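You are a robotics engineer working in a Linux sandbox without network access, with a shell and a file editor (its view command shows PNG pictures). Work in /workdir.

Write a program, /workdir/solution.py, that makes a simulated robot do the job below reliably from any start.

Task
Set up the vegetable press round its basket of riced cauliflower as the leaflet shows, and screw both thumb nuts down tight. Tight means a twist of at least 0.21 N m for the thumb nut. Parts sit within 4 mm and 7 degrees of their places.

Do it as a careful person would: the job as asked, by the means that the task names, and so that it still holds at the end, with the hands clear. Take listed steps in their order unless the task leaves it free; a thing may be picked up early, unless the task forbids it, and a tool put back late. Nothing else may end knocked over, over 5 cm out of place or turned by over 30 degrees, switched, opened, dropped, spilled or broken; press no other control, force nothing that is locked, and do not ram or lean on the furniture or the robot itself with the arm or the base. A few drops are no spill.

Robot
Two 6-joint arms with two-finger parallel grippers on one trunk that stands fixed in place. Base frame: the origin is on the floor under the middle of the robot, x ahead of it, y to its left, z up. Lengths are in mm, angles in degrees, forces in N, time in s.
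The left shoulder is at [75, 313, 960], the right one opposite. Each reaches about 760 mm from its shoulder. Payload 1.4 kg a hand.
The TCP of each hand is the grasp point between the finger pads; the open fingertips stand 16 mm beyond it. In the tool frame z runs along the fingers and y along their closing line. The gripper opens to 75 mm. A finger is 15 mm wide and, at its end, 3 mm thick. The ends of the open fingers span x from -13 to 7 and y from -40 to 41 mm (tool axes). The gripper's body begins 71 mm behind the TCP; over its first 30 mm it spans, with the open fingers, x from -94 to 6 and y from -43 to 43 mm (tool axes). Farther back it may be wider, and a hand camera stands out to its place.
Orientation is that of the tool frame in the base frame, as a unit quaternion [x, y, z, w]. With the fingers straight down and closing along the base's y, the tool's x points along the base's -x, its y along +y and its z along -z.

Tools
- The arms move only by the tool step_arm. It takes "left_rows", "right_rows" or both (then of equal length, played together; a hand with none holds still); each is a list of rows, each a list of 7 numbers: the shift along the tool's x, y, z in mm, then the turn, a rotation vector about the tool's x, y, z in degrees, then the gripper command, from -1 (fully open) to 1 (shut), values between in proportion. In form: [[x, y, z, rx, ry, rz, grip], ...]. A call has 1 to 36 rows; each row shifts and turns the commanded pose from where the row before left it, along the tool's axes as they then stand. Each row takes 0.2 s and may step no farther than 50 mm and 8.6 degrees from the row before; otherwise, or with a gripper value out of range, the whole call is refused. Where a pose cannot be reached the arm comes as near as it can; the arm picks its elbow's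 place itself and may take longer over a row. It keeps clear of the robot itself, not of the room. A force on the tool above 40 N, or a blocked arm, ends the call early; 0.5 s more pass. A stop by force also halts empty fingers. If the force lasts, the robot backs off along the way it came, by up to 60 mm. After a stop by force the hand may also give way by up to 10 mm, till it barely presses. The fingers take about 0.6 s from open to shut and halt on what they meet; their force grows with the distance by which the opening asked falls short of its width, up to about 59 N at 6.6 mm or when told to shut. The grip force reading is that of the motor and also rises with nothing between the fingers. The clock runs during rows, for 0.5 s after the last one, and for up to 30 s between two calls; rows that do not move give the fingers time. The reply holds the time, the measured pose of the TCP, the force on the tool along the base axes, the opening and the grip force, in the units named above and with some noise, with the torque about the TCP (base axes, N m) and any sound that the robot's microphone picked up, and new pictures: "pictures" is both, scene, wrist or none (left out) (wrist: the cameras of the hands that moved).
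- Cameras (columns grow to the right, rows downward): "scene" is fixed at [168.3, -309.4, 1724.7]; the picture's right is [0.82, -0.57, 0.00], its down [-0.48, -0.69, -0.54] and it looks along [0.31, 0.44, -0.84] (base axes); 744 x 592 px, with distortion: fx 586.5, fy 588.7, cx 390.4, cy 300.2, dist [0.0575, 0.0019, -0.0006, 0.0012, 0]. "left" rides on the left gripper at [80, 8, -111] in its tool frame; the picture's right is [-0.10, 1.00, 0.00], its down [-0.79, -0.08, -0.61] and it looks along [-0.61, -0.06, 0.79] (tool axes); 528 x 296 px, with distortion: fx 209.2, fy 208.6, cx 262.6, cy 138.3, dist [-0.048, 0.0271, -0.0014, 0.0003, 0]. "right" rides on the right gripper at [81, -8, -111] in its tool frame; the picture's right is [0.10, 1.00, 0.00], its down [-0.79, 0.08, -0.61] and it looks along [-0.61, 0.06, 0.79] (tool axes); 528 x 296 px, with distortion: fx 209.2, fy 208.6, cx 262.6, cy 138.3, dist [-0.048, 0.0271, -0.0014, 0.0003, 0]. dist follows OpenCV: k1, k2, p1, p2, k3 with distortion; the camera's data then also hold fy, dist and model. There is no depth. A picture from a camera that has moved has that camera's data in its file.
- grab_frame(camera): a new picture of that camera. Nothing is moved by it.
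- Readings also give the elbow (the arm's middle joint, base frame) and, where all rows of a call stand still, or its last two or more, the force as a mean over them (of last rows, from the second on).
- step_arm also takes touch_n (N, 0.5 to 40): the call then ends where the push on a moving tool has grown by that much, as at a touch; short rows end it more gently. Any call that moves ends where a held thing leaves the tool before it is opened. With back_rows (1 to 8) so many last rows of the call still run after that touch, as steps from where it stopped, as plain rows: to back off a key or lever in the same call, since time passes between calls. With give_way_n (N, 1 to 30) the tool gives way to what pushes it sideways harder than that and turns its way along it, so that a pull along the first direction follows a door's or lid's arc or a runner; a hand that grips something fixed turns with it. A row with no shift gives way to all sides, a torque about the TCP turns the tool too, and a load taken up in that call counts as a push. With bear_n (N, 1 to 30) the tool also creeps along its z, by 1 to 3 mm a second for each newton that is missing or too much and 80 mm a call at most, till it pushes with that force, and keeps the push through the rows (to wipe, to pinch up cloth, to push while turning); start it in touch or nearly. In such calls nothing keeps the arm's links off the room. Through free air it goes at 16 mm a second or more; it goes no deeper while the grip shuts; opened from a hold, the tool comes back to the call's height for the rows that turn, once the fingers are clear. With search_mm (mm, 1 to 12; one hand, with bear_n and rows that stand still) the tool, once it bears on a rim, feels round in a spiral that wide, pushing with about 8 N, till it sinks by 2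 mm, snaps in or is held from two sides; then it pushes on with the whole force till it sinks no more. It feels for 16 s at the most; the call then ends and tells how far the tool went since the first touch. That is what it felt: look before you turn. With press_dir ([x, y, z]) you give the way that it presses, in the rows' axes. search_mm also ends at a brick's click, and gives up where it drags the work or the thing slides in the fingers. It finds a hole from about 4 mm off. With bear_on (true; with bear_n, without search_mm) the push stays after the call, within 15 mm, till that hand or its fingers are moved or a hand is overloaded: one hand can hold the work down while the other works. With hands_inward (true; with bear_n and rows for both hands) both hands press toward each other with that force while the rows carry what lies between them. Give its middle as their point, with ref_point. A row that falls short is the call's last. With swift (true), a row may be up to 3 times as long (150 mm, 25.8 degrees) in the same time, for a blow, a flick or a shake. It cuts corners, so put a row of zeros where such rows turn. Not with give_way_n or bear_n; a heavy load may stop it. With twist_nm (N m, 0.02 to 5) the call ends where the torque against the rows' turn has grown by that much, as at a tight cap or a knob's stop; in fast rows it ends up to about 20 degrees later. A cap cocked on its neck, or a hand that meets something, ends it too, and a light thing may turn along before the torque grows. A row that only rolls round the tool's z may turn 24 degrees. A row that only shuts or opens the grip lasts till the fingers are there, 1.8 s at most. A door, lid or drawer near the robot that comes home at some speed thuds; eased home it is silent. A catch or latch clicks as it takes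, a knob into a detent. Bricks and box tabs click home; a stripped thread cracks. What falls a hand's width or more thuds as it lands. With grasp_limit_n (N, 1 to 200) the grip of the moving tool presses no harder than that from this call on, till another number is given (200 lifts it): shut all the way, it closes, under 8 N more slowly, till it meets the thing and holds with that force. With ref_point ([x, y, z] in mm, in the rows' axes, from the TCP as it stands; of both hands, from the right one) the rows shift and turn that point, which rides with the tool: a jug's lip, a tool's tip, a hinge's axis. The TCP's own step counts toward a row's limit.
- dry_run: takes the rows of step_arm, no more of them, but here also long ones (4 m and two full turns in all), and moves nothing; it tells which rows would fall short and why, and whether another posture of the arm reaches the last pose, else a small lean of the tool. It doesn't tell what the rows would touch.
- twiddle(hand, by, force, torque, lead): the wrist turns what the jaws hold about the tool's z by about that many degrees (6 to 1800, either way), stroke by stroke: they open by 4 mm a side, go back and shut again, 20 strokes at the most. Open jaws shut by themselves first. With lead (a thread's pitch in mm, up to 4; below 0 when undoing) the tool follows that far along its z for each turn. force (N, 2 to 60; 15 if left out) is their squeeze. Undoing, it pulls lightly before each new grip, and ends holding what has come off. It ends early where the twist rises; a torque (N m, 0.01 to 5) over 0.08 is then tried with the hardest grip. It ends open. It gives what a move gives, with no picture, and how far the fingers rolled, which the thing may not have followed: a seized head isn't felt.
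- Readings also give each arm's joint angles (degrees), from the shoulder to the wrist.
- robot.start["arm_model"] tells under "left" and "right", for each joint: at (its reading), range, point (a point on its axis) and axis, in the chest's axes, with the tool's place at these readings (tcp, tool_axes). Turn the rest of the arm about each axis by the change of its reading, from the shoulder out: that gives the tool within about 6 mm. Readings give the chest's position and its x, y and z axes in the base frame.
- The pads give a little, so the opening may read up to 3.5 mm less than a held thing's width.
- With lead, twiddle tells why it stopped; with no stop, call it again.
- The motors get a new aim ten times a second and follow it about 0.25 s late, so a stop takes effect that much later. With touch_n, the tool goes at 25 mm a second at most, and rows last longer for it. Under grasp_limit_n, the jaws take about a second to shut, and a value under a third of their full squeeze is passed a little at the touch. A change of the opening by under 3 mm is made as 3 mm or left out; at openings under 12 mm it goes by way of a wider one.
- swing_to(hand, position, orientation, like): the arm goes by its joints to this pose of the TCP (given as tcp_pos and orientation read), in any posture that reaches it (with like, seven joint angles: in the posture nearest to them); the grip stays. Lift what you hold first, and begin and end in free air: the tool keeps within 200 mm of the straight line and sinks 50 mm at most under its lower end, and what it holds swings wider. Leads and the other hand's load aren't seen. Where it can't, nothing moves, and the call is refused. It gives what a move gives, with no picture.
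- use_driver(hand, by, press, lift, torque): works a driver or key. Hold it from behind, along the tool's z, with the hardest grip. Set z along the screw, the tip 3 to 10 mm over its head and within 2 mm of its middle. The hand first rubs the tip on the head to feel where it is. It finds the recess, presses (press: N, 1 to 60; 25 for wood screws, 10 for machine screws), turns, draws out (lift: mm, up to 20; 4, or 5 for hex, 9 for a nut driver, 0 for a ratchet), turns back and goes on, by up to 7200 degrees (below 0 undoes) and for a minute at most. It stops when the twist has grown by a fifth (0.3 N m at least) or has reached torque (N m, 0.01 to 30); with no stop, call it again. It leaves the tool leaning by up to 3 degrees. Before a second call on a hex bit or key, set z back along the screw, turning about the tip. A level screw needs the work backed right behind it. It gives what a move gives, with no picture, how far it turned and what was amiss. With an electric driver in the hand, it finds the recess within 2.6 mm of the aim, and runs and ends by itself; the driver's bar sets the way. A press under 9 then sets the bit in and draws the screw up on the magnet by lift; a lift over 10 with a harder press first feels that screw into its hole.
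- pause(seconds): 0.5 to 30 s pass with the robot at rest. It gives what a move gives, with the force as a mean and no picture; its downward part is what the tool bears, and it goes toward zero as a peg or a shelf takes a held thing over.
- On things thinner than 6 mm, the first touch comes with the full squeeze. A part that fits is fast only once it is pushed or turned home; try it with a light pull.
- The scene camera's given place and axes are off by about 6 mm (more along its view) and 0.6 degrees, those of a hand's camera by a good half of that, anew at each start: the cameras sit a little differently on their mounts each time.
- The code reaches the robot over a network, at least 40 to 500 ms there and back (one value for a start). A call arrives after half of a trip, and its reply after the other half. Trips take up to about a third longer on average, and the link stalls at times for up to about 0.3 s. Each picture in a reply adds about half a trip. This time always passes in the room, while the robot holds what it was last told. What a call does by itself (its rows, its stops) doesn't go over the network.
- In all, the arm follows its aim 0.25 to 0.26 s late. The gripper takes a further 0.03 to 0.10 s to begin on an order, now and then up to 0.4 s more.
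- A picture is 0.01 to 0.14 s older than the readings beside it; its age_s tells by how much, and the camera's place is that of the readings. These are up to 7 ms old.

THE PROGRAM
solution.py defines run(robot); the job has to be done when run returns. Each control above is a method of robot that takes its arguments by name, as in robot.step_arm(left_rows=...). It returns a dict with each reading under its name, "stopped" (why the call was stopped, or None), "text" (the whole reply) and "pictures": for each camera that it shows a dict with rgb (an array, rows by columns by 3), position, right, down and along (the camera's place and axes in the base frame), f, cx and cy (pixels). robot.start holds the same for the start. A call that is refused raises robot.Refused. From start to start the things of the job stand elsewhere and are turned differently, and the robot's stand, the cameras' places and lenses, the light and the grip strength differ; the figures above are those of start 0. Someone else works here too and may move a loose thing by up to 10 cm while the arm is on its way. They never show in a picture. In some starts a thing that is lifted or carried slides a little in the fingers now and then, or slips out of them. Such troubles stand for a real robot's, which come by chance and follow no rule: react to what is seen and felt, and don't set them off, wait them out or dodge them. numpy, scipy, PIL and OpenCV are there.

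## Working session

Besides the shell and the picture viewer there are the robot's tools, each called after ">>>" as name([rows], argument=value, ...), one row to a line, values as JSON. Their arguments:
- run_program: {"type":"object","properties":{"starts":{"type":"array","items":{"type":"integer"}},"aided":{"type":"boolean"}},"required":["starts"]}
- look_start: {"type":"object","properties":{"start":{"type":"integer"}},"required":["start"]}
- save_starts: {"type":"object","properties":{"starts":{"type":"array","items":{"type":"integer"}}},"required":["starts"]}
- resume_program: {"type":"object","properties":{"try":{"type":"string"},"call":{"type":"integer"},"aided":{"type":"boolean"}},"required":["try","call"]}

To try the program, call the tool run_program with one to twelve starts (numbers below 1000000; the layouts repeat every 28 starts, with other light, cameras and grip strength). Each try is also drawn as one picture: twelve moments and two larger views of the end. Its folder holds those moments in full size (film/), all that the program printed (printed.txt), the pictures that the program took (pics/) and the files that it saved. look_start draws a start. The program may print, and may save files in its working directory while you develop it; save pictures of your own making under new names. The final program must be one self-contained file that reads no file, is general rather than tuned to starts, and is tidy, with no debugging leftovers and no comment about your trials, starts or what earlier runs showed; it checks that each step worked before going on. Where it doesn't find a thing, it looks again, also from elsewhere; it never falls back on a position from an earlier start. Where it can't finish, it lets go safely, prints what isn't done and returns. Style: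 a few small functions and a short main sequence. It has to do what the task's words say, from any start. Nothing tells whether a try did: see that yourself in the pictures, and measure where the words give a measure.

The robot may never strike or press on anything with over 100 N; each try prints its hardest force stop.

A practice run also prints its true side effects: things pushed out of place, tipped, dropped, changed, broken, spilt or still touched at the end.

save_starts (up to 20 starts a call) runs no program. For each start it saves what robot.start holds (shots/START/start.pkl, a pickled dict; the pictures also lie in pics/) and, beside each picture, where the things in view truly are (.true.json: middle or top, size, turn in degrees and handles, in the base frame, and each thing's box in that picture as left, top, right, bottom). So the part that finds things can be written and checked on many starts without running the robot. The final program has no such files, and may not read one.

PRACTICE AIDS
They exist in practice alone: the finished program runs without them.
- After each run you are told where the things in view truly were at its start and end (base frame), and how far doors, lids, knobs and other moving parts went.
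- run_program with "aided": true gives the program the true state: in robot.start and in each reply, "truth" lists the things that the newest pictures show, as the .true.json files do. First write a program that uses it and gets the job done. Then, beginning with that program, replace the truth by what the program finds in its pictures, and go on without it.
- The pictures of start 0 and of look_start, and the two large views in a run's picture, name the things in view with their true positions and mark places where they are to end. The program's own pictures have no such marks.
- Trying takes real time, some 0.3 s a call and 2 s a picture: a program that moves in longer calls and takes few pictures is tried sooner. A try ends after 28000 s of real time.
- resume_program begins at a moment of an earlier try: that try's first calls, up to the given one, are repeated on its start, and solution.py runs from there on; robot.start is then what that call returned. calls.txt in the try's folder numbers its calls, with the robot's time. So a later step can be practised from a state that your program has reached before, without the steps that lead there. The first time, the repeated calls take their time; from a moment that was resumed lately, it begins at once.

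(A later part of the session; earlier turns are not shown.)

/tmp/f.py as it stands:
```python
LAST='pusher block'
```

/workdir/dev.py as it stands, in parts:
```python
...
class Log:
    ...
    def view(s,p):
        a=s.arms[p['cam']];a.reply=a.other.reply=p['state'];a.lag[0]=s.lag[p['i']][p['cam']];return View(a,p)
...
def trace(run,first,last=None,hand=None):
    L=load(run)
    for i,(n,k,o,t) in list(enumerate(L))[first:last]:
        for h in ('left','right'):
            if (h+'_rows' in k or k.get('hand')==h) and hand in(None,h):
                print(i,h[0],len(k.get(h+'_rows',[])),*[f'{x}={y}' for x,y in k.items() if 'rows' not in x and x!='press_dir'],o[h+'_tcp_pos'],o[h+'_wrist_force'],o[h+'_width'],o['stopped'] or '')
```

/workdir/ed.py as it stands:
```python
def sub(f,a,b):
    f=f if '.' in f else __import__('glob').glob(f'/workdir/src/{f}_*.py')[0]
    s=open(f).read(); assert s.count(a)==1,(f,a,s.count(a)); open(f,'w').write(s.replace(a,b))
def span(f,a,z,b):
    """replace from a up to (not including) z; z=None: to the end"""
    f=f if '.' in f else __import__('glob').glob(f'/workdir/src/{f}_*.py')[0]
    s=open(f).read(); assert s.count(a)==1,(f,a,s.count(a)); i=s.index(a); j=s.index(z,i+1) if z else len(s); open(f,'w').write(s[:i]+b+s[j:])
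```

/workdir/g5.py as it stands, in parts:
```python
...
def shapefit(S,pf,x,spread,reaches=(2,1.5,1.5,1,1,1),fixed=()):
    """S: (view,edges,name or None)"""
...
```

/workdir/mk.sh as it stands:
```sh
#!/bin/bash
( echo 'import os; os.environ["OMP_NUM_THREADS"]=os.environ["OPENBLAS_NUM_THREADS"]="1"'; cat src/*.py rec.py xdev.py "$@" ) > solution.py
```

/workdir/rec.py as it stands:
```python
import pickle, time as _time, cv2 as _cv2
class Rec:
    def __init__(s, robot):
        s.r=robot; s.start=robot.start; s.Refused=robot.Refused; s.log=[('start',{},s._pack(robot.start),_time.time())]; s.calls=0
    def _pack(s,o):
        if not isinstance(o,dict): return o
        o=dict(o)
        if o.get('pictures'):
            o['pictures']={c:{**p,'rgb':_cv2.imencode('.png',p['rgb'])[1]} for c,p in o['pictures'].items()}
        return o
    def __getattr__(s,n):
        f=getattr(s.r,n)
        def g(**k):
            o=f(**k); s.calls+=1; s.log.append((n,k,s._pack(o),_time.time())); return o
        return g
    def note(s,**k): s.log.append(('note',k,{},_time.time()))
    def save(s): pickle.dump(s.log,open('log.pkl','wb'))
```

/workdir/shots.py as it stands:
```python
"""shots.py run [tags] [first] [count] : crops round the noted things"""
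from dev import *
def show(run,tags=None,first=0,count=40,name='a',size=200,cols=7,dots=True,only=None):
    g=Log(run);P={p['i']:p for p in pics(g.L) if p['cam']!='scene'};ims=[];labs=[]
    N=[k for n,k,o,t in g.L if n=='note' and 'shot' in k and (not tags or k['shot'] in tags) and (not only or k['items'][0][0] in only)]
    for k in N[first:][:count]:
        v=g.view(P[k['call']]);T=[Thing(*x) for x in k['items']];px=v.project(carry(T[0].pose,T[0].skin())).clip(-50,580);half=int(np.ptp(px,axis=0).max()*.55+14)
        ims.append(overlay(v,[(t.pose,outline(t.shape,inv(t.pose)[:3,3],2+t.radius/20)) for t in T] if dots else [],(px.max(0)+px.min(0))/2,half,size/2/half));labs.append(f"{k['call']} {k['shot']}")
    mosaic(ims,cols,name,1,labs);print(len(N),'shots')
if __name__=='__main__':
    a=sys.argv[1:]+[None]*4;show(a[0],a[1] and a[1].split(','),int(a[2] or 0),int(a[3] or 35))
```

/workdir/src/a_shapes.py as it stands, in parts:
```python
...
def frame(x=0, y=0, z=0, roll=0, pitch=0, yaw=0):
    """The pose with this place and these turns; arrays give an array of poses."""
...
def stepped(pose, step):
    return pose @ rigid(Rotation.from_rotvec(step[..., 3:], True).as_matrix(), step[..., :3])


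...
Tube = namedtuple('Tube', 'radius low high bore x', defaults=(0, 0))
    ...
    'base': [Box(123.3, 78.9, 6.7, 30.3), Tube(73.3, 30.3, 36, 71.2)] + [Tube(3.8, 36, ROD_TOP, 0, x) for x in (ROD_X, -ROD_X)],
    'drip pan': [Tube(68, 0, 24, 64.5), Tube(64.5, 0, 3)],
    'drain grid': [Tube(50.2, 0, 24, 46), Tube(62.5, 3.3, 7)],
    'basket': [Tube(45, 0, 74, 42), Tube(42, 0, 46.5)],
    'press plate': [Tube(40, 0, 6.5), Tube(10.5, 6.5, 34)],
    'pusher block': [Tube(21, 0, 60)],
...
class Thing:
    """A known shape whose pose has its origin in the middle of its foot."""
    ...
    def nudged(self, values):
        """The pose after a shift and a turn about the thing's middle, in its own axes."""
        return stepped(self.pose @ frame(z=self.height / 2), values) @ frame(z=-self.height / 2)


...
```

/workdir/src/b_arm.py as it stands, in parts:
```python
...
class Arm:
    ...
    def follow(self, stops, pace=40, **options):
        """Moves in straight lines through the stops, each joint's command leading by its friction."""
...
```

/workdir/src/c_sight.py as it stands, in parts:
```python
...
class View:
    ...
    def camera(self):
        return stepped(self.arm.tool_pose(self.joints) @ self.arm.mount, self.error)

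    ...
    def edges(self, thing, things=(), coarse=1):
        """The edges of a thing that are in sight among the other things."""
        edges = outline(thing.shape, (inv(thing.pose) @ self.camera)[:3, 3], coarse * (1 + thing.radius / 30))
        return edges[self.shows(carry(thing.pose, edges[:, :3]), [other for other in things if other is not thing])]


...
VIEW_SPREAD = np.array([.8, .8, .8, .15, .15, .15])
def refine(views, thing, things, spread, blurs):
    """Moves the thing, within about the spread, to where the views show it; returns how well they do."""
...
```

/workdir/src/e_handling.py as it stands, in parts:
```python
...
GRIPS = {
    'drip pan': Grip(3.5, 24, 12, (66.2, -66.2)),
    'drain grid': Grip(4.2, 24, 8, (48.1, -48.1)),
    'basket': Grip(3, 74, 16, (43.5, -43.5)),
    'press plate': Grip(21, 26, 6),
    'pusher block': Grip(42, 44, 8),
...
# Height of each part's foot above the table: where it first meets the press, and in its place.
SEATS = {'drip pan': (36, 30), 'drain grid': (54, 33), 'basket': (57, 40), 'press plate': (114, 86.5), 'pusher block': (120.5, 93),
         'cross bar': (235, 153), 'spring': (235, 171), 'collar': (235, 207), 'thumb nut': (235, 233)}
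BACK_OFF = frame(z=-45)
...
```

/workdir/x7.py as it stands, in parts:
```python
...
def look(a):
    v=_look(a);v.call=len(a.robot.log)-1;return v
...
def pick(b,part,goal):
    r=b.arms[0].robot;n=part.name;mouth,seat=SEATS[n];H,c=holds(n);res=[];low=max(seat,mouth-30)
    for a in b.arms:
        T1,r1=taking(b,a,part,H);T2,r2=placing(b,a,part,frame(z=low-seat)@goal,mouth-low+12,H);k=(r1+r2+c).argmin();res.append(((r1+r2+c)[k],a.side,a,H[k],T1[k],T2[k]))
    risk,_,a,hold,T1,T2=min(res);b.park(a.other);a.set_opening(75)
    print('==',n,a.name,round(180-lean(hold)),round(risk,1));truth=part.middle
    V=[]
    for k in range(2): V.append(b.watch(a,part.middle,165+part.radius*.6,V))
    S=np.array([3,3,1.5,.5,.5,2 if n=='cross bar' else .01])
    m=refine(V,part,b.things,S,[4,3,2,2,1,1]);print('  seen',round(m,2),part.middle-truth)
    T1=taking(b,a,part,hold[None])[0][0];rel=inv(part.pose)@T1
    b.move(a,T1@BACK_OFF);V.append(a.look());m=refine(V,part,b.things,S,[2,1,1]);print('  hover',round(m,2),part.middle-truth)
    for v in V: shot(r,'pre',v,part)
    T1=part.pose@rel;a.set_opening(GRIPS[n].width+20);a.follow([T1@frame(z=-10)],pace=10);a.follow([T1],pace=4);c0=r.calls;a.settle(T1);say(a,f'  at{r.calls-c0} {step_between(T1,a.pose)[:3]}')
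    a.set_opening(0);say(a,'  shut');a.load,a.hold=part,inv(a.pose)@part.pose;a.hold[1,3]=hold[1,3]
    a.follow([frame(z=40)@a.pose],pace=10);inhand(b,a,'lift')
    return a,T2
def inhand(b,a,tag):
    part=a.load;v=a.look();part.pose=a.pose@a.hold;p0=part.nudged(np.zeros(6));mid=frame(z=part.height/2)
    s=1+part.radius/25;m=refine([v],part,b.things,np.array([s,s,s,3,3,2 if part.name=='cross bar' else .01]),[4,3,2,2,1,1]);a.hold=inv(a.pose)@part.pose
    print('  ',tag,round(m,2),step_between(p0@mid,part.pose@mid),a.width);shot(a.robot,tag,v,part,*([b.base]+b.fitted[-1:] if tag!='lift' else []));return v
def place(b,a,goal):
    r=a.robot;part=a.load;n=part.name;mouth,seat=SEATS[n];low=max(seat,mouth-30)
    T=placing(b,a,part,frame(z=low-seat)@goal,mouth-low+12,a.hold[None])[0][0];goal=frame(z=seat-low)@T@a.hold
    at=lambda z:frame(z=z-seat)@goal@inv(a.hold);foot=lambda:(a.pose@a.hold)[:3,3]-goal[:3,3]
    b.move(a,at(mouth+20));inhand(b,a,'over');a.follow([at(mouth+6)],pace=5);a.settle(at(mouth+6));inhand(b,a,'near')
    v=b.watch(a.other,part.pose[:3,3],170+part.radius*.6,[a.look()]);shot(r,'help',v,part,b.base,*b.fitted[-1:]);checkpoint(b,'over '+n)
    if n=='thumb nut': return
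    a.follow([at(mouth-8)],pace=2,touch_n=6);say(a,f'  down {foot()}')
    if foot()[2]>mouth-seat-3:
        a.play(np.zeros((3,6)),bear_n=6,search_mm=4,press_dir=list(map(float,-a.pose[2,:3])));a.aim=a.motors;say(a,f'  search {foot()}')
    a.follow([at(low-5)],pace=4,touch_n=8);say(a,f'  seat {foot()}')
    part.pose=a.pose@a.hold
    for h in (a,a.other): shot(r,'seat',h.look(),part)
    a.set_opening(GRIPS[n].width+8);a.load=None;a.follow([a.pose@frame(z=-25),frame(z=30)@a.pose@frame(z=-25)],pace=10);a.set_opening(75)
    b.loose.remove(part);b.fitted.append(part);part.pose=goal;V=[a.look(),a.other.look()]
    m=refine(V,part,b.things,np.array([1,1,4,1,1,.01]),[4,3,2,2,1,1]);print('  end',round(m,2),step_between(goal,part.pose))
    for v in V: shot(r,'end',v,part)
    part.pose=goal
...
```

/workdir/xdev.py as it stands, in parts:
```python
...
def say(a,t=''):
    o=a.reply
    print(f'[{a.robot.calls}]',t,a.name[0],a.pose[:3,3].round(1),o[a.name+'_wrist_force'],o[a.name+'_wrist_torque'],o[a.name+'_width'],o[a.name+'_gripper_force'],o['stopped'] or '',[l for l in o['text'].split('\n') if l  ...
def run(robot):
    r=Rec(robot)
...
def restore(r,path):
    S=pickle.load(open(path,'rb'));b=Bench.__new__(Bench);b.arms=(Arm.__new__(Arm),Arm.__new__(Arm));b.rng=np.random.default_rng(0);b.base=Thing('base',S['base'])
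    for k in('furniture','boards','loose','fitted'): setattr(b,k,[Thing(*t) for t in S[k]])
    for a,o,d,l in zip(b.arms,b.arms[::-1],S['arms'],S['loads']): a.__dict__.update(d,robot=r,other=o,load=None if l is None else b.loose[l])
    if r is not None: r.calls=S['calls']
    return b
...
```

>>> run_program(starts=[8])

```text
start 8: the program ran to its end; ended at 428 s after 244 calls; force stops 0; side effects: none; picture: runs/014_start8/film.png
truly, at the start (base frame, mm): press base middle [399.0, 101.0, 857.0], turned -165.0 degrees; drip pan middle [526.0, 430.0, 760.0], turned -96.0 degrees; drain grid middle [324.0, 460.0, 760.0], turned -167.0 degrees; press basket middle [459.0, -207.0, 785.0], turned -94.0 degrees; press plate middle [310.0, -196.0, 765.0], turned -94.0 degrees; pusher block middle [338.0, 324.0, 778.0], turned 69.0 degrees; cross bar middle [396.0, -337.0, 757.0], turned -36.0 degrees; spring middle [545.0, 308.0, 766.0], turned 103.0 degrees; spring collar middle [475.0, 279.0, 752.0], turned -96.0 degrees; spring middle [627.0, -167.0, 758.0], turned -6.0 degrees; spring collar middle [427.0, -109.0, 752.0], turned -94.0 degrees; thumb nut middle [421.0, 258.0, 758.0], turned -124.0 degrees; thumb nut middle [314.0, -106.0, 758.0], turned -118.0 degrees; parts board middle [374.0, -206.0, 751.0], turned -94.0 degrees; parts board middle [440.0, 384.0, 751.0], turned -96.0 degrees; press leaflet middle [714.0, 332.0, 873.0], turned -96.0 degrees
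truly, at the end (base frame, mm): press base middle [399.0, 101.0, 857.0], turned -165.0 degrees; drip pan middle [399.0, 102.0, 782.0], turned -54.0 degrees; drain grid middle [327.0, 465.0, 760.0], turned -164.0 degrees; press basket middle [400.0, 103.0, 811.0], turned -107.0 degrees; press plate middle [399.0, 103.0, 841.0], turned -97.0 degrees; pusher block middle [398.0, 103.0, 864.0], turned 64.0 degrees; cross bar middle [396.0, -337.0, 757.0], turned -36.0 degrees; spring middle [545.0, 308.0, 766.0], turned 103.0 degrees; spring collar middle [475.0, 279.0, 752.0], turned -96.0 degrees; spring middle [627.0, -167.0, 758.0], turned -6.0 degrees; spring collar middle [427.0, -109.0, 752.0], turned -94.0 degrees; thumb nut middle [421.0, 258.0, 758.0], turned -124.0 degrees; thumb nut middle [314.0, -106.0, 758.0], turned -118.0 degrees; parts board middle [374.0, -206.0, 751.0], turned -94.0 degrees; parts board middle [440.0, 384.0, 751.0], turned -96.0 degrees; press leaflet middle [714.0, 332.0, 873.0], turned -96.0 degrees
asket right 25 0.2
  seen 0.48 [-0.92 -0.19  1.99]
  hover 0.45 [-0.52 -0.09  2.12]
[144]   at2 [ 0.05  0.15 -0.12] r [ 486.5 -243.2  819.3] [-1.0, 0.0, -0.1] [0.0, 0.0, 0.02] 23.1 0.0  
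[145]   shut r [ 486.7 -243.6  819.2] [-1.5, 0.2, -0.6] [-0.04, -0.07, 0.0] 4.0 55.8  
   lift 0.43 [-0.61  0.81  1.09 -0.79  1.62  0.  ] 4.0
   over 0.52 [-0.19 -0.3  -0.03  0.05 -0.02 -0.  ] 4.0
   near 0.5 [ 0.12  0.06  0.13 -0.01  0.1  -0.  ] 4.0
CK 162 over basket
[163]   down [ 0.92  1.21 10.29] r [418.8  62.4 859.6] [-2.0, -1.5, -3.2] [-0.13, -0.08, -0.03] 4.0 56.1  
[164]   seat [ 2.21  2.25 -3.85] r [419.9  63.4 845.5] [-0.1, -0.4, -2.8] [-0.12, -0.01, -0.03] 4.0 56.0  
  end 0.49 [-2.02  1.48 -3.76 -0.01  0.26 -0.  ]
== press plate right 30 0.2
  seen 0.47 [-1.9   0.98  4.08]
  hover 0.5 [-0.58  1.28  4.79]
[183]   at1 [-0.01 -0.17  0.39] r [ 315.3 -197.6  783.4] [-0.3, 0.9, -0.2] [-0.02, 0.03, -0.02] 40.6 0.1  
[184]   shut r [ 315.1 -197.5  783.5] [-0.9, 0.0, 0.3] [0.0, 0.06, 0.01] 20.5 55.6  
   lift 0.49 [-0.69  0.19  0.19 -0.27 -0.23  0.  ] 20.5
   over 0.44 [ 0.62  0.31  0.35 -1.03  0.76  0.  ] 20.5
   near 0.43 [-0.13 -0.2  -0.23  0.95 -0.62 -0.  ] 20.5
CK 193 over press plate
[194]   down [-0.34  2.03 21.17] r [403.8  99.9 878.1] [1.2, -0.6, 0.8] [-0.06, 0.0, -0.06] 20.5 55.6  
[195]   seat [-0.59  1.1   4.04] r [403.6  98.8 860.9] [-0.4, 0.0, 0.0] [0.0, 0.01, -0.01] 20.5 55.8 stopped in row 7 (right hand): the force on the tool changed by as much as was asked; the commanded pose now lies on the row's line, as far along as the tool got ["stopped in row 7 (right hand): the force on the tool changed by as much as was asked; the commanded pose now lies on the row's line, as far along as the tool got"]
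  end 0.32 [ 0.04  0.25  2.69  0.39 -0.32  0.  ]
== pusher block left 20 0.1
  seen 0.5 [-0.77  3.56 -1.08]
  hover 0.58 [0.6  0.87 0.08]
[221]   at8 [ 0.57 -1.25  1.08] l [341.5 328.9 794.5] [-0.2, -0.4, -0.6] [0.0, 0.0, 0.0] 62.0 0.0  
[222]   shut l [342.2 329.3 794.9] [1.4, 0.4, 0.0] [-0.02, 0.03, -0.02] 40.6 55.7  
   lift 0.73 [-3.31 -2.54 -0.63  0.09 -0.99  0.  ] 40.6
   over 0.64 [-0.32 -0.32 -0.34  0.09 -0.26  0.  ] 40.6
   near 0.66 [-0.06 -0.04 -0.1   0.18  0.09  0.  ] 40.6
CK 235 over pusher block
[236]   down [ 0.39  0.33 21.88] l [402.8 111.1 902.6] [-0.1, 0.0, 1.3] [0.02, 0.04, -0.02] 40.6 55.3  
[237]   seat [ 0.25 -1.58  0.54] l [402.4 109.4 881.2] [1.0, -0.3, 5.5] [0.12, 0.07, -0.01] 40.6 55.2  
  end 0.5 [-0.64  1.07  1.23 -1.17  1.26 -0.  ]
```

```bash
cd /workdir && head -32 runs/014_start8/printed.txt | cut -c1-190; python3 shots.py 014_start8 pre,lift,near,help 0 35
```

```text
shift [5.31 1.12] -0.607839428016673
CK 60 survey
== drip pan left 20 0.6
  seen 0.44 [-1.06  2.24  1.45]
  hover 0.48 [0.37 1.11 2.38]
[73]   at3 [-0.86  0.52  0.  ] l [500.3 374.4 774.2] [-0.5, -0.8, -0.8] [0.0, 0.04, -0.02] 23.8 0.1  
[74]   shut l [500.2 374.4 774.1] [0.4, 0.4, -0.4] [-0.05, 0.03, 0.02] 3.0 56.2  
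   lift 0.51 [ 0.56 -1.1  -0.55  0.31  0.3  -0.  ] 3.0
   over 0.53 [-0.5   0.67 -1.08 -0.14  0.3  -0.  ] 3.0
   near 0.52 [-0.06 -0.23  0.17 -0.04  0.01 -0.  ] 3.0
CK 85 over drip pan
[86]   down [1.04 1.11 0.54] l [419.4  38.8 796.5] [-0.1, 0.5, 0.9] [-0.02, -0.02, -0.01] 3.0 55.7  
[87]   seat [ 0.73  1.18 -0.08] l [419.3  38.9 795.9] [0.1, 0.7, 0.4] [-0.05, 0.06, 0.03] 3.0 56.0  
  end 0.55 [-0.44  0.24  1.33  0.34 -0.18 -0.  ]
== drain grid left 30 0.4
  seen 0.7 [-0.63  1.06 -0.28]
  hover 0.64 [ 1.28  1.96 -0.16]
[106]   at1 [-0.67 -0.34  0.04] l [349.3 507.2 775.1] [0.5, -0.4, 1.0] [0.01, 0.03, 0.01] 24.4 0.1  
[107]   shut l [349.7 507.8 775. ] [-1.6, -1.7, 1.6] [0.01, 0.0, -0.02] 4.0 55.6  
   lift 0.14 [ 0.02  4.21  4.71 -5.72 -0.94  0.  ] 0.0
   over 0.31 [ 1.26  3.91 13.18  1.81 -4.44 -0.  ] 0.0
   near 0.32 [-1.2   1.65  8.65 -5.92 -3.27 -0.  ] 0.0
CK 121 over drain grid
[122]   down [ 1.37 -1.01 21.9 ] l [412.6 157.3 792.9] [0.7, 0.8, -0.3] [-0.04, 0.02, -0.01] 0.0 39.5 stopped in row 12 (left hand): the force on the tool changed by as much as was asked; th
[123]   search [ 3.56 -0.92 21.52] l [415.6 157.1 790.2] [-1.0, -0.8, 7.2] [0.02, -0.07, 0.04] 0.0 39.3  ['the left tool went since the first touch: [-1.1, 0.4, -1.2]']
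[124]   seat [ 28.34 -11.55  20.72] l [439.4 146.5 788.6] [-1.4, 0.1, 14.4] [-0.05, -0.17, -0.01] 0.0 39.4  
  end 0.19 [-0.04  0.12 -3.72  0.17 -0.79 -0.  ]
== basket right 25 0.2
  seen 0.48 [-0.92 -0.19  1.99]
  hover 0.45 [-0.52 -0.09  2.12]
[144]   at2 [ 0.05  0.15 -0.12] r [ 486.5 -243.2  819.3] [-1.0, 0.0, -0.1] [0.0, 0.0, 0.02] 23.1 0.0  
[145]   shut r [ 486.7 -243.6  819.2] [-1.5, 0.2, -0.6] [-0.04, -0.07, 0.0] 4.0 55.8  
30 shots
```

View /workdir/v/a.png

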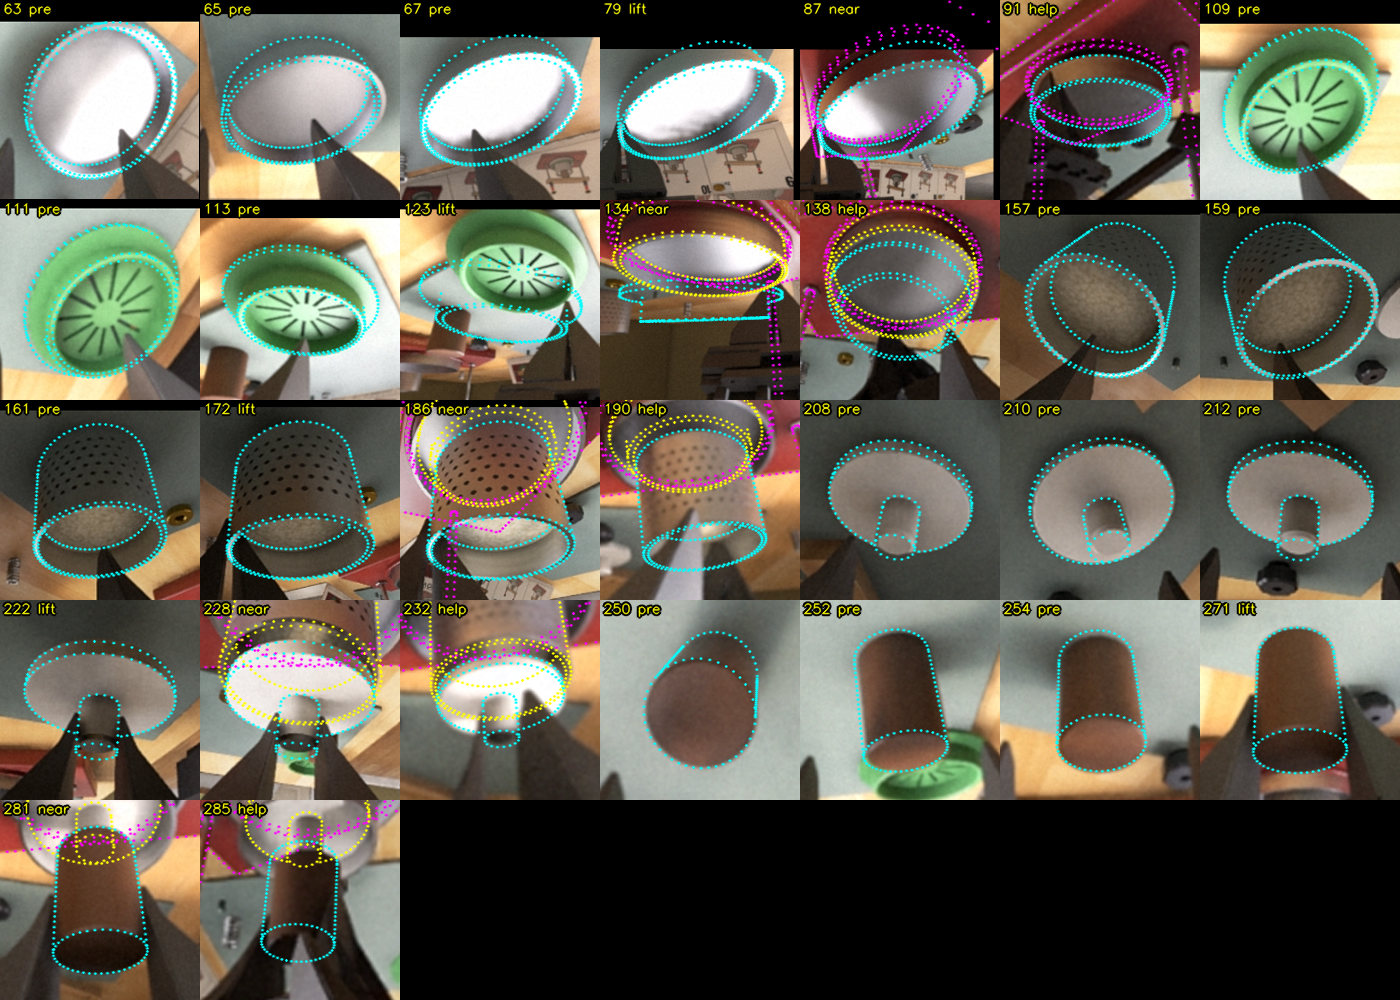

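```bash
cd /workdir && python3 - <<'E'
from dev import *
trace('014_start8',119,124);trace('014_start8',61,68);trace('014_start8',92,97)
E
cat > g6.py <<'E'
from g5 import *
import collections
D=collections.defaultdict(list)
for run in sys.argv[2:]:
    g=Log(run);b=restore(None,sorted(glob.glob(f'runs/{run}/ck/*.pkl'))[0]);P={p['i']:p for p in g.P}
    for a,c in zip(g.arms.values(),b.arms): a.errors=c.errors
    N=[k for n,k,o,t in g.L if n=='note' and k.get('shot')=='pre']
    for j in range(0,len(N),3):
        n=N[j]['items'][0][0]
        if n.split()[-1] in sys.argv[1]: V=[g.view(P[k['call']]) for k in N[j:j+3]];D[n].append((V,Thing(n,V[2].camera@N[j+2]['items'][0][1])))
for n,sets in D.items():
    ims=[]
    for V,t in sets:
        m=refine(V,t,[],np.array([2,2,3,.5,.5,1 if n=='cross bar' else .01]),[3,2,2,1,1]);r=Thing(n,t.pose);C=np.array([v.camera for v in V])
        x,y=shapefit([(v,v.edges(t,[],.6),n) for v in V],lambda x:inv(stepped(C,x[6:].reshape(-1,6)))@r.nudged(x[:6]),np.zeros(24),np.r_[3,3,3,.3,.3,1 if n=='cross bar' else .01,np.tile(VIEW_SPREAD/2,3)],fixed=[(n,f'{k}high') for k,s in enumerate(t.shape) if s.high==t.height])
        if V is sets[0][0]: print(n,*[k[1] for k in y])
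        print(round(m,2),np.array(list(y.values())).round(1),r.nudged(x[:6])[2,3].round(1))
E
python3 - <<'E'
from ed import *
sub('a',"[Tube(40, 0, 6.5), Tube(10.5, 6.5, 34)]","[Tube(40, 0, 10), Tube(10.5, 10, 34)]")
sub('a',"Tube(64.5, 0, 3)","Tube(64.5, 0, 4)");sub('a',"Tube(42, 0, 46.5)","Tube(42, 0, 49)")
E
python3 g6.py pan,grid,basket,plate,block 014_start8
```

```text
119 l 4 [346.6, 494.4, 769.4] [-2.3, -0.8, 3.9] 24.4 
120 l 1 [347.2, 496.0, 770.0] [0.5, -0.4, 1.0] 24.4 
121 l 1 [347.9, 496.2, 769.9] [-1.6, -1.7, 1.6] 4.0 
122 l 5 [347.2, 494.2, 804.9] [-0.1, 0.5, -0.3] 0.0 
123 l 1 pictures=wrist [347.2, 494.3, 804.8] [-0.5, -0.2, -1.4] 0.0 stopped in row 1 (left hand): the held thing left the tool; the commanded pose is now the measured one
61 l 1 [247.1, 298.4, 1044.6] [-1.1, -0.5, -1.7] 74.9 
62 l 10 [482.3, 408.0, 817.7] [-3.1, 0.3, 0.4] 74.9 
63 l 1 pictures=wrist [482.3, 407.9, 817.7] [-2.6, -0.4, -0.2] 74.9 
64 l 22 [560.2, 395.0, 814.3] [2.3, 0.2, 0.4] 74.9 
65 l 1 pictures=wrist [560.0, 395.3, 814.1] [1.1, -0.1, 0.2] 74.9 
66 l 17 [479.9, 379.1, 803.4] [1.7, 0.6, 0.2] 74.9 
67 l 1 pictures=wrist [479.9, 379.1, 803.4] [1.3, -0.4, -1.7] 74.9 
93 l 8 touch_n=6 [417.7, 47.0, 789.5] [-0.1, 0.5, 0.9] 3.0 
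94 l 2 touch_n=8 [416.9, 46.2, 788.9] [0.1, 0.7, 0.4] 3.0 
95 l 1 pictures=wrist [416.9, 46.2, 788.9] [-0.4, 0.8, 1.6] 3.0 
drip pan 0bore 0low 0radius 1high 1low 1radius
0.46 [63.2 -2.4 67.4  3.8  0.1 64.9] 751.4
drain grid 0bore 0low 0radius 1high 1low 1radius
0.64 [45.6  0.  49.9  6.4  6.  62.3] 748.3
basket 0bore 0low 0radius 1high 1low 1radius
0.46 [42.1  2.6 44.9 49.8  0.  41.9] 750.1
press plate 0high 0low 0radius 1low 1radius
0.49 [11.5  3.8 39.6 11.8 10.9] 748.6
pusher block 0low 0radius
0.57 [ 1.8 20.4] 749.0
```

```bash
cd /workdir && python3 - <<'E'
from ed import *
sub('a',"[Tube(40, 0, 10), Tube(10.5, 10, 34)]","[Tube(39.7, 3, 10.5), Tube(10.8, 10.5, 34)]")
sub('e',"'drain grid': (54, 33), 'basket': (57, 40), 'press plate': (114, 86.5), 'pusher block': (120.5, 93),","'drain grid': (54, 34), 'basket': (58, 40), 'press plate': (114, 90), 'pusher block': (124, 100),")
sub('e',"(235, 153), 'spring': (235, 171), 'collar': (235, 207)","(235, 160), 'spring': (235, 178), 'collar': (235, 214)")
sub('xdev.py',"o['stopped'] or '',[l for l in o['text'].split('\\n') if l and not l.startswith(('left','right','chest','time'))] or '')","(o['stopped'] or '').split(':')[-1][:40],[l for l in o['text'].split('\\n') if l and not l.startswith(('left','right','chest','time','stop'))] or '')")
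sub('x7.py',"    a.follow([frame(z=40)@a.pose],pace=10);inhand(b,a,'lift')\n","""    p0=part.pose;a.follow([frame(z=40)@a.pose],pace=10);inhand(b,a,'lift')
    if a.width<GRIPS[n].width*.5:
        print('LOST');a.load=None;part.pose=p0;return pick(b,part,goal)
""")
sub('x7.py',"    a.follow([at(low-5)],pace=4,touch_n=8);say(a,f'  seat {foot()}')\n","""    for k in range(2):
        s=a.follow([at(low-7)],pace=4,touch_n=6);say(a,f'  seat {foot()}')
        if s: break
    if foot()[2]>mouth-seat-3: a.look();a.other.look();raise SystemExit
""")
E
echo "LAST='thumb nut'" > /tmp/f.py; ./mk.sh x7.py /tmp/f.py
```

```text
(no output)
```

>>> run_program(starts=[1,2,21,27])

```text
start 1: the program ran to its end; ended at 693 s after 464 calls; force stops 0; side effects: press nut0 is still touched; picture: runs/015_start1/film.png
truly, at the start (base frame, mm): press base middle [387.0, 136.0, 857.0], turned -163.0 degrees; drip pan middle [418.0, 478.0, 760.0], turned -83.0 degrees; drain grid middle [197.0, 507.0, 760.0], turned 146.0 degrees; press basket middle [521.0, -193.0, 785.0], turned -73.0 degrees; press plate middle [351.0, -166.0, 765.0], turned -84.0 degrees; pusher block middle [247.0, 306.0, 778.0], turned -83.0 degrees; cross bar middle [383.0, -334.0, 755.0], turned -88.0 degrees; spring middle [459.0, 305.0, 766.0], turned 94.0 degrees; spring collar middle [394.0, 299.0, 752.0], turned 45.0 degrees; spring middle [642.0, -45.0, 758.0], turned 20.0 degrees; spring collar middle [435.0, -22.0, 750.0], turned 90.0 degrees; thumb nut middle [327.0, 311.0, 758.0], turned -83.0 degrees; thumb nut middle [269.0, -48.0, 758.0], turned 10.0 degrees; parts board middle [345.0, 414.0, 751.0], turned -83.0 degrees; parts board middle [416.0, -165.0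, 751.0], turned -84.0 degrees; press leaflet middle [620.0, 486.0, 873.0], turned -82.0 degrees
truly, at the end (base frame, mm): press base middle [387.0, 136.0, 857.0], turned -163.0 degrees; drip pan middle [387.0, 137.0, 782.0], turned -102.0 degrees; drain grid middle [386.0, 138.0, 786.0], turned 45.0 degrees; press basket middle [387.0, 138.0, 817.0], turned -46.0 degrees; press plate middle [386.0, 137.0, 847.0], turned -83.0 degrees; pusher block middle [386.0, 138.0, 870.0], turned 136.0 degrees; cross bar middle [387.0, 136.0, 910.0], turned 17.0 degrees; spring middle [477.0, 163.0, 945.0], turned 141.0 degrees; spring collar middle [477.0, 162.0, 968.0], turned -25.0 degrees; spring middle [295.0, 109.0, 930.0], turned 53.0 degrees; spring collar middle [297.0, 108.0, 953.0], turned 109.0 degrees; thumb nut middle [479.0, 160.0, 989.0], turned -33.0 degrees; thumb nut middle [269.0, -48.0, 758.0], turned 10.0 degrees; parts board middle [345.0, 414.0, 751.0], turned -83.0 degrees; parts board middle [416.0, -165.0, 751.0], turned -84.0 degrees; press leaflet middle [620.0, 486.0, 873.0], turned -82.0 degrees
   seat [ 0.4   1.01 20.56] r [283.2 105.8 965.8] [-0.2, -0.4, -1.1] [0.02, -0.01, -0.01] 15.9 58.3  
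  end 0.28 [-1.45  0.12  2.43  0.33 -0.46 -0.  ]
== collar left 20 0.3
  seen 0.6 [-0.83 -0.37  1.59]
  hover 0.57 [-0.26 -1.01  2.33]
[382]   at2 [-0.07  0.47  0.04] l [382.3 300.3 769.4] [-1.6, 0.3, 0.5] [0.0, 0.02, 0.0] 42.0 0.2  
[383]   shut l [382.6 300.1 769.5] [-0.7, -0.2, 0.2] [-0.01, -0.01, 0.03] 22.2 57.8  
   lift 0.66 [-0.15 -0.18 -0.19 -0.53 -1.48  0.  ] 22.2
   over 0.45 [ 0.14  0.12 -0.14  0.01  0.72  0.  ] 22.2
   near 0.41 [-0.01 -0.11 -0.06 -0.12  0.33  0.  ] 22.2
CK 394 over collar
[395]   down [-0.1   0.85 13.61] l [466.6 169.2 987.2] [1.7, -1.1, -0.2] [0.0, 0.04, -0.04] 21.3 58.5  
[396]   seat [ 0.6  -0.12 -2.51] l [467.3 168.3 971.1] [1.1, 0.5, 2.9] [-0.04, -0.02, 0.01] 21.3 57.7  
[397]   seat [ 0.59  0.19 -3.41] l [467.2 168.6 970.2] [0.0, 0.0, 4.1] [0.0, 0.06, 0.02] 21.3 57.5  
  end 0.36 [-0.66 -0.26 -3.82  0.14 -0.05 -0.  ]
== collar right 55 0.6
  seen 0.45 [0.87 1.33 1.69]
  hover 0.43 [0.88 1.11 2.1 ]
[415]   at0 [-0.3   0.5  -0.41] r [423.5 -18.2 766.2] [-2.0, -1.2, 1.1] [0.02, 0.01, -0.02] 42.0 0.0  
[416]   shut r [423.9 -17.1 766.6] [-1.0, -2.4, 0.8] [0.0, 0.01, 0.0] 22.8 58.0  
   lift 0.6 [-0.02 -0.34  0.38 -1.41  0.97 -0.  ] 22.8
   over 0.45 [ 1.06  2.39 -0.3   1.79 -0.22 -0.  ] 22.8
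   near 0.41 [ 0.35  0.61 -0.02  0.53 -0.03  0.  ] 22.8
CK 429 over collar
[430]   down [-2.52  0.11 20.54] r [287.4 102.9 991. ] [0.1, -0.1, 0.0] [0.03, 0.02, 0.01] 22.8 58.0  the force on the tool changed by as muc 
[431]   search [-3.48  0.54 -5.31] r [286.5 102.5 964.6] [0.5, 0.2, -0.1] [0.02, -0.02, 0.05] 22.8 58.1  it sank and bears again, or is held fro ['the right tool went since the first touch: [-0.8, -1.1, -26.5]']
[432]   seat [-2.13 -0.09 -5.59] r [287.8 102.7 964.9] [-3.1, -2.3, -0.3] [0.03, -0.01, 0.08] 22.8 58.2  
[433]   seat [-1.73  0.06 -5.6 ] r [288.2 102.9 964.9] [-2.0, -2.7, 1.2] [0.03, 0.01, 0.01] 22.8 58.1  
  end 0.27 [-1.07  0.09 -3.23 -0.43  0.03  0.  ]
== thumb nut left 25 0.1
  seen 0.44 [-0.3   0.24  0.87]
  hover 0.46 [-0.25  0.53  1.02]
[453]   at2 [-0.21  0.89  0.46] l [317.9 319.1 774. ] [1.2, 0.4, -0.7] [-0.01, 0.03, 0.02] 50.7 0.0  
[454]   shut l [318.4 319.3 773.8] [1.0, -0.6, 1.4] [-0.04, 0.06, 0.05] 31.5 57.6  
   lift 0.46 [ 0.06 -0.49  0.57 -0.37  3.66  0.  ] 31.5
   over 0.44 [-0.66 -0.09  0.48 -0.12 -0.47 -0.  ] 31.5
   near 0.38 [-0.64 -0.01  0.3   0.03  0.1   0.  ] 31.5
CK 464 over thumb nut

start 2: the program crashed; ended at 799 s after 411 calls; force stops 0; side effects: none; picture: runs/015_start2/film.png
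truly, at the start (base frame, mm): press base middle [451.0, 33.0, 857.0], turned -88.0 degrees; drip pan middle [502.0, 382.0, 760.0], turned -88.0 degrees; drain grid middle [298.0, 433.0, 760.0], turned -144.0 degrees; press basket middle [525.0, -257.0, 785.0], turned -88.0 degrees; press plate middle [375.0, -262.0, 765.0], turned -88.0 degrees; pusher block middle [310.0, 261.0, 778.0], turned -148.0 degrees; cross bar middle [492.0, -413.0, 756.0], turned -43.0 degrees; spring middle [575.0, 260.0, 766.0], turned -116.0 degrees; spring collar middle [447.0, 204.0, 752.0], turned 0.0 degrees; spring middle [606.0, -225.0, 758.0], turned -9.0 degrees; spring collar middle [483.0, -164.0, 752.0], turned -88.0 degrees; thumb nut middle [396.0, 224.0, 758.0], turned -88.0 degrees; thumb nut middle [410.0, -142.0, 758.0], turned -47.0 degrees; parts board middle [441.0, -265.0, 751.0], turned -88.0 degrees; parts board middle [423.0, 325.0, 751.0], turned -88.0 degrees; press leaflet middle [699.0, 326.0, 873.0], turned -89.0 degrees
truly, at the end (base frame, mm): 
  
   lift 0.32 [ 0.17  0.52  1.18 -2.02  1.81  0.  ] 16.8
   over 0.37 [ 0.39  0.03 -1.08  1.51 -4.02  0.  ] 16.8
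   near 0.36 [ 0.17  0.14 -0.21  0.16 -1.39  0.  ] 16.8
CK 352 over spring
[353]   down [-0.68 -0.5  46.8 ] r [459.4 -65.2 993.9] [-0.8, 0.0, -0.6] [0.03, 0.03, 0.0] 16.8 59.8  
[354]   seat [ 0.26 -1.07 15.37] r [460.4 -65.6 962.5] [2.0, 1.6, -0.2] [-0.01, 0.06, 0.0] 16.8 59.5  
[355]   seat [ 0.08 -0.49 16.71] r [460.2 -65.2 963.8] [1.4, -0.1, -1.3] [0.02, -0.02, -0.02] 16.8 59.8  
  end 0.39 [-1.43 -0.09  1.87 -0.03 -0.11 -0.  ]
== collar left 40 0.6
  seen 0.54 [ 1.9  -1.81  2.32]
  hover 0.49 [ 2.14 -1.23  2.  ]
[373]   at0 [ 0.47 -0.21 -0.13] l [458.7 210.  767.2] [0.0, 1.8, 2.7] [0.0, 0.07, -0.04] 41.7 0.2  
[374]   shut l [458.9 209.4 767.1] [-1.8, -0.4, 0.3] [-0.02, -0.01, -0.02] 21.1 59.3  
   lift 0.41 [ 0.45 -0.11 -0.19 -1.99 -0.21 -0.  ] 21.1
   over 0.4 [-0.28 -0.05 -0.04  0.44  0.46 -0.  ] 21.1
   near 0.35 [-0.11 -0.19 -0.05  0.29 -0.02 -0.  ] 21.1
CK 387 over collar
[388]   down [-1.07  0.11 12.15] l [449.7 130.9 983.6] [0.6, -0.6, 1.0] [0.02, 0.04, 0.01] 21.1 59.9  
[389]   seat [ 0.45 -0.4  -3.08] l [451.2 130.5 968.4] [-2.5, 0.8, 0.1] [-0.01, -0.04, 0.02] 21.1 60.3  the force on the tool changed by as muc 
  end 0.41 [ 0.19  1.24 -2.96 -0.58  0.24  0.  ]
== collar right 30 0.5
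  seen 0.62 [-1.06  0.61  2.02]
  hover 0.6 [-0.99  0.39  2.47]
[407]   at0 [-0.24 -0.87 -0.  ] r [ 492.7 -168.6  769. ] [1.2, 0.1, 0.5] [-0.01, 0.05, 0.02] 41.7 0.1  
[408]   shut r [ 489.9 -168.8  768.7] [0.4, -1.0, 4.0] [0.01, -0.04, 0.04] 21.1 60.1  
   lift 0.4 [-0.31 -0.35  0.27 -0.48  1.27 -0.  ] 21.1
Traceback (most recent call last):
  File "solution.py", line 876, in run
    try: main(r)
         ~~~~^^^
  File "solution.py", line 961, in main
    place(b,a,goal)
    ~~~~~^^^^^^^^^^
  File "solution.py", line 937, in place
    b.move(a,at(mouth+20));inhand(b,a,'over');a.follow([at(mouth+6)],pace=5);a.settle(at(mouth+6));inhand(b,a,'near')
    ~~~~~~^^^^^^^^^^^^^^^^
  File "solution.py", line 695, in move
    arm.travel(goal, self.obstacles(arm))
    ~~~~~~~~~~^^^^^^^^^^^^^^^^^^^^^^^^^^^
  File "solution.py", line 355, in travel
    raise Failed(f'the {self.name} arm met something')
<run_path>.Failed: the right arm met something

start 21: the program did not end by itself; ended at 7301 s after 4498 calls; force stops 20, the hardest at 46 N; side effects: none; picture: runs/015_start21/film.png
truly, at the start (base frame, mm): press base middle [446.0, 108.0, 857.0], turned 14.0 degrees; drip pan middle [509.0, 453.0, 760.0], turned -88.0 degrees; drain grid middle [309.0, 542.0, 759.0], turned -11.0 degrees; press basket middle [612.0, -188.0, 784.0], turned 109.0 degrees; press plate middle [382.0, -190.0, 765.0], turned -88.0 degrees; pusher block middle [285.0, 312.0, 778.0], turned -85.0 degrees; cross bar middle [539.0, -325.0, 757.0], turned 178.0 degrees; spring middle [569.0, 343.0, 766.0], turned 144.0 degrees; spring collar middle [463.0, 302.0, 752.0], turned -32.0 degrees; spring middle [633.0, -97.0, 758.0], turned 49.0 degrees; spring collar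 middle [426.0, -91.0, 752.0], turned -64.0 degrees; thumb nut middle [403.0, 295.0, 758.0], turned -88.0 degrees; thumb nut middle [320.0, -99.0, 758.0], turned -43.0 degrees; parts board middle [447.0, -194.0, 751.0], turned -88.0 degrees; parts board middle [431.0, 396.0, 751.0], turned -88.0 degrees
truly, at the end (base frame, mm): press base middle [446.0, 108.0, 857.0], turned 14.0 degrees; drip pan middle [445.0, 108.0, 782.0], turned -50.0 degrees; drain grid middle [386.0, 605.0, 752.0], turned -24.0 degrees; press basket middle [612.0, -188.0, 784.0], turned 109.0 degrees; press plate middle [382.0, -190.0, 765.0], turned -88.0 degrees; pusher block middle [285.0, 312.0, 778.0], turned -85.0 degrees; cross bar middle [539.0, -325.0, 757.0], turned 178.0 degrees; spring middle [569.0, 343.0, 766.0], turned 144.0 degrees; spring collar middle [463.0, 302.0, 752.0], turned -32.0 degrees; spring middle [633.0, -97.0, 758.0], turned 49.0 degrees; spring collar middle [426.0, -91.0, 752.0], turned -64.0 degrees; thumb nut middle [404.0, 295.0, 758.0], turned -88.0 degrees; thumb nut middle [320.0, -99.0, 758.0], turned -43.0 degrees; parts board middle [431.0, 396.0, 751.0], turned -88.0 degrees; parts board middle [447.0, -194.0, 751.0], turned -88.0 degrees
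1.3  
   lift 0.11 [-7.06 -3.55 -1.5   1.03 -2.68  0.  ] 0.0
LOST
== drain grid left 5 0.8
  seen 0.09 [ 0.36  1.41 -0.09]
  hover 0.1 [-0.42  1.72  0.05]
[4382]   at4 [ 0.57  0.32 -0.86] l [262.4 550.3 760.7] [-2.4, -0.6, 1.2] [-0.02, 0.0, -0.01] 24.0 0.0  
[4383]   shut l [264.4 551.9 760. ] [-1.1, -1.4, 1.2] [0.01, 0.03, -0.04] 0.0 42.7  
   lift 0.09 [-3.79 -2.47 -0.15  1.47 -2.08  0.  ] 0.0
LOST
== drain grid left 5 0.8
  seen 0.11 [ 1.28 -2.   -0.09]
  hover 0.11 [ 0.82 -3.23  0.17]
[4398]   at3 [ 0.94  0.33 -0.36] l [263.1 546.8 760.6] [0.6, -0.7, 2.9] [0.01, -0.09, 0.0] 24.3 0.1  
[4399]   shut l [262.8 546.2 760. ] [-1.2, -0.7, 1.0] [-0.05, 0.03, 0.03] 0.0 40.6  
   lift 0.08 [-2.82 -1.69 -1.93  1.26 -2.8  -0.  ] 0.0
LOST
== drain grid left 5 0.8
  seen 0.13 [ 0.21 -0.3   0.85]
  hover 0.12 [ 0.18 -1.65  1.57]
[4413]   at2 [0.78 0.73 0.02] l [267.5 552.5 761.1] [-1.1, -1.9, 0.7] [-0.02, 0.0, 0.02] 24.0 0.1  
[4414]   shut l [268.8 553.6 761.2] [-0.5, -1.2, 0.4] [-0.01, 0.04, -0.03] 0.0 43.4  
   lift 0.09 [-2.16 -3.31 -1.93 -0.24 -2.3  -0.  ] 0.0
LOST
== drain grid left 30 0.7
  seen 0.09 [-1.21  1.56  0.07]
  hover 0.1 [-0.94  1.9  -0.27]
[4434]   at8 [ 1.1  -0.18 -1.74] l [276.5 563.2 758.7] [-9.0, -6.9, 23.4] [-0.42, 0.02, -0.14] 24.0 0.6  
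[4435]   shut l [279.8 562.  758.6] [-8.0, -7.7, 23.7] [-0.16, 0.15, -0.08] 0.0 42.8  
   lift 0.02 [-4.08 -1.77 -5.26  0.31 -0.39  0.  ] 0.0
LOST
== drain grid left 30 0.7
  seen 0.13 [-1.11 -1.54 -0.19]
  hover 0.11 [-1.07 -1.83  0.04]
[4455]   at8 [-0.75 -0.53 -1.33] l [277.2 561.9 759.1] [-6.5, -3.6, 20.1] [-0.35, -0.05, -0.11] 24.3 0.3  
[4456]   shut l [279.8 558.7 758.7] [-4.3, -6.0, 18.0] [-0.18, 0.1, 0.03] 0.0 40.5  
   lift 0.07 [-1.82 -1.81 -0.03  1.3  -3.26  0.  ] 0.0
LOST
== drain grid left 30 0.7
  seen 0.11 [ 1.85  1.18 -0.36]
  hover 0.11 [ 1.56  1.25 -0.84]
[4476]   at8 [ 0.47  0.63 -1.71] l [277.  563.6 758.1] [-11.6, -6.1, 30.5] [-0.54, 0.02, -0.17] 24.6 0.1  
[4477]   shut l [279.5 558.4 760.1] [0.9, 0.3, 2.3] [-0.01, 0.06, 0.04] 2.1 0.0  the force on the tool passed its limit  
   lift 0.05 [-4.92 -4.57 -3.95  1.12 -3.03  0.  ] 0.0
LOST
== drain grid left 5 0.8
  seen 0.08 [0.43 1.17 0.01]
  hover 0.09 [-0.49  0.68  0.87]
[4492]   at3 [-0.36  0.62  0.14] l [262.5 548.2 761.2] [0.3, 0.4, 0.7] [0.01, 0.0, -0.02] 23.7 0.1  
[4493]   shut l [262.7 548.  761.2] [0.3, 0.8, -1.0] [0.02, 0.01, 0.01] 0.0 42.8  
   lift 0.09 [ 0.36 -0.89 -2.14  0.92 -1.89 -0.  ] 0.0
LOST
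== drain grid left 30 0.7

start 27: the program ran to its end; ended at 248 s after 95 calls; force stops 0; side effects: press base is still touched; press pan is still touched; picture: runs/015_start27/film.png
truly, at the start (base frame, mm): press base middle [402.0, 58.0, 857.0], turned -85.0 degrees; drip pan middle [451.0, 418.0, 760.0], turned -87.0 degrees; drain grid middle [256.0, 501.0, 759.0], turned -122.0 degrees; press basket middle [562.0, -211.0, 785.0], turned 117.0 degrees; press plate middle [344.0, -229.0, 765.0], turned -87.0 degrees; pusher block middle [259.0, 352.0, 778.0], turned -35.0 degrees; cross bar middle [439.0, -328.0, 757.0], turned 4.0 degrees; spring middle [533.0, 288.0, 766.0], turned 67.0 degrees; spring collar middle [425.0, 261.0, 752.0], turned -87.0 degrees; spring middle [518.0, -124.0, 766.0], turned -87.0 degrees; spring collar middle [248.0, -94.0, 749.0], turned -65.0 degrees; thumb nut middle [252.0, 198.0, 754.0], turned -15.0 degrees; thumb nut middle [319.0, -135.0, 758.0], turned -69.0 degrees; parts board middle [375.0, 359.0, 751.0], turned -87.0 degrees; parts board middle [410.0, -230.0, 751.0], turned -87.0 degrees; press leaflet middle [672.0, 368.0, 873.0], turned -85.0 degrees
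truly, at the end (base frame, mm): press base middle [402.0, 58.0, 857.0], turned -85.0 degrees; drip pan middle [403.0, 58.0, 785.0], turned 106.0 degrees; drain grid middle [256.0, 501.0, 759.0], turned -122.0 degrees; press basket middle [562.0, -211.0, 785.0], turned 117.0 degrees; press plate middle [344.0, -229.0, 765.0], turned -87.0 degrees; pusher block middle [259.0, 352.0, 778.0], turned -35.0 degrees; cross bar middle [439.0, -328.0, 757.0], turned 4.0 degrees; spring middle [533.0, 288.0, 766.0], turned 67.0 degrees; spring collar middle [425.0, 261.0, 752.0], turned -87.0 degrees; spring middle [518.0, -124.0, 766.0], turned -87.0 degrees; spring collar middle [248.0, -94.0, 749.0], turned -65.0 degrees; thumb nut middle [252.0, 198.0, 754.0], turned -15.0 degrees; thumb nut middle [319.0, -135.0, 758.0], turned -69.0 degrees; parts board middle [410.0, -230.0, 751.0], turned -87.0 degrees; parts board middle [375.0, 359.0, 751.0], turned -87.0 degrees; press leaflet middle [672.0, 368.0, 873.0], turned -85.0 degrees
shift [-3.63 -1.95] -0.07696134133205135
CK 60 survey
== drip pan left 20 0.7
  seen 0.49 [3.45 0.76 2.13]
  hover 0.49 [3.74 0.98 2.41]
[75]   at5 [-0.02  0.12  0.83] l [384.9 421.9 773.2] [0.7, 0.2, -0.9] [-0.01, -0.04, 0.01] 23.6 0.0  
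[76]   shut l [382.6 420.5 773.2] [1.1, 1.0, -0.9] [-0.05, 0.04, 0.08] 4.4 59.8  
   lift 0.41 [-0.28  0.51 -1.24  0.59  0.04  0.  ] 4.4
   over 0.56 [-0.15 -0.02 -0.04 -0.41  0.11  0.  ] 4.4
   near 0.58 [ 0.09 -0.18  0.13 -0.16  0.07  0.  ] 4.4
CK 90 over drip pan
[91]   down [ 1.64 -0.74  5.19] l [465.3  66.5 799.7] [-1.9, 1.4, -1.2] [0.09, -0.12, 0.01] 4.4 60.5  
[92]   search [ 0.5  -3.46  3.14] l [464.   64.5 797.7] [-0.3, 0.2, 3.4] [0.05, -0.15, 0.0] 4.4 59.5  ['the left tool went since the first touch: [-0.2, -0.4, 0.0]']
[93]   seat [ 1.1  -1.87  4.02] l [464.9  65.4 798.1] [-1.3, 1.6, -1.3] [0.03, -0.16, -0.01] 4.4 59.6  the force on the tool changed by as muc
```

```bash
cd /workdir; rm -rf runs/015_start21/pics runs/015_start21/log.pkl
python3 - <<'E'
from ed import *
sub('rec.py',"            o=f(**k);","            if s.calls>LIMIT: raise SystemExit('LIMIT')\n            o=f(**k);")
sub('rec.py',"class Rec:","LIMIT=1500\nclass Rec:")
sub('x7.py',"print('LOST');a.load=None;","print('LOST');b.lost=getattr(b,'lost',0)+1;assert b.lost<3;a.load=None;")
from shots import *
trace('015_start2',-3)
show('015_start1',['pre','lift','near','help','end'],0,49,only=['cross bar','spring','collar','thumb nut'],size=175,cols=8)
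show('015_start27',['near','help'],0,49,name='b',size=500,cols=2,dots=False)
E
```

```text
512 r 1 pictures=wrist [478.3, -168.4, 794.5] [-1.1, -1.3, -0.7] 21.1 
514 r 12 [453.7, -119.1, 994.4] [-0.7, -0.8, -1.9] 0.0 stopped in row 9 (right hand): the held thing left the tool; the commanded pose is now the measured one
46 shots
2 shots
```

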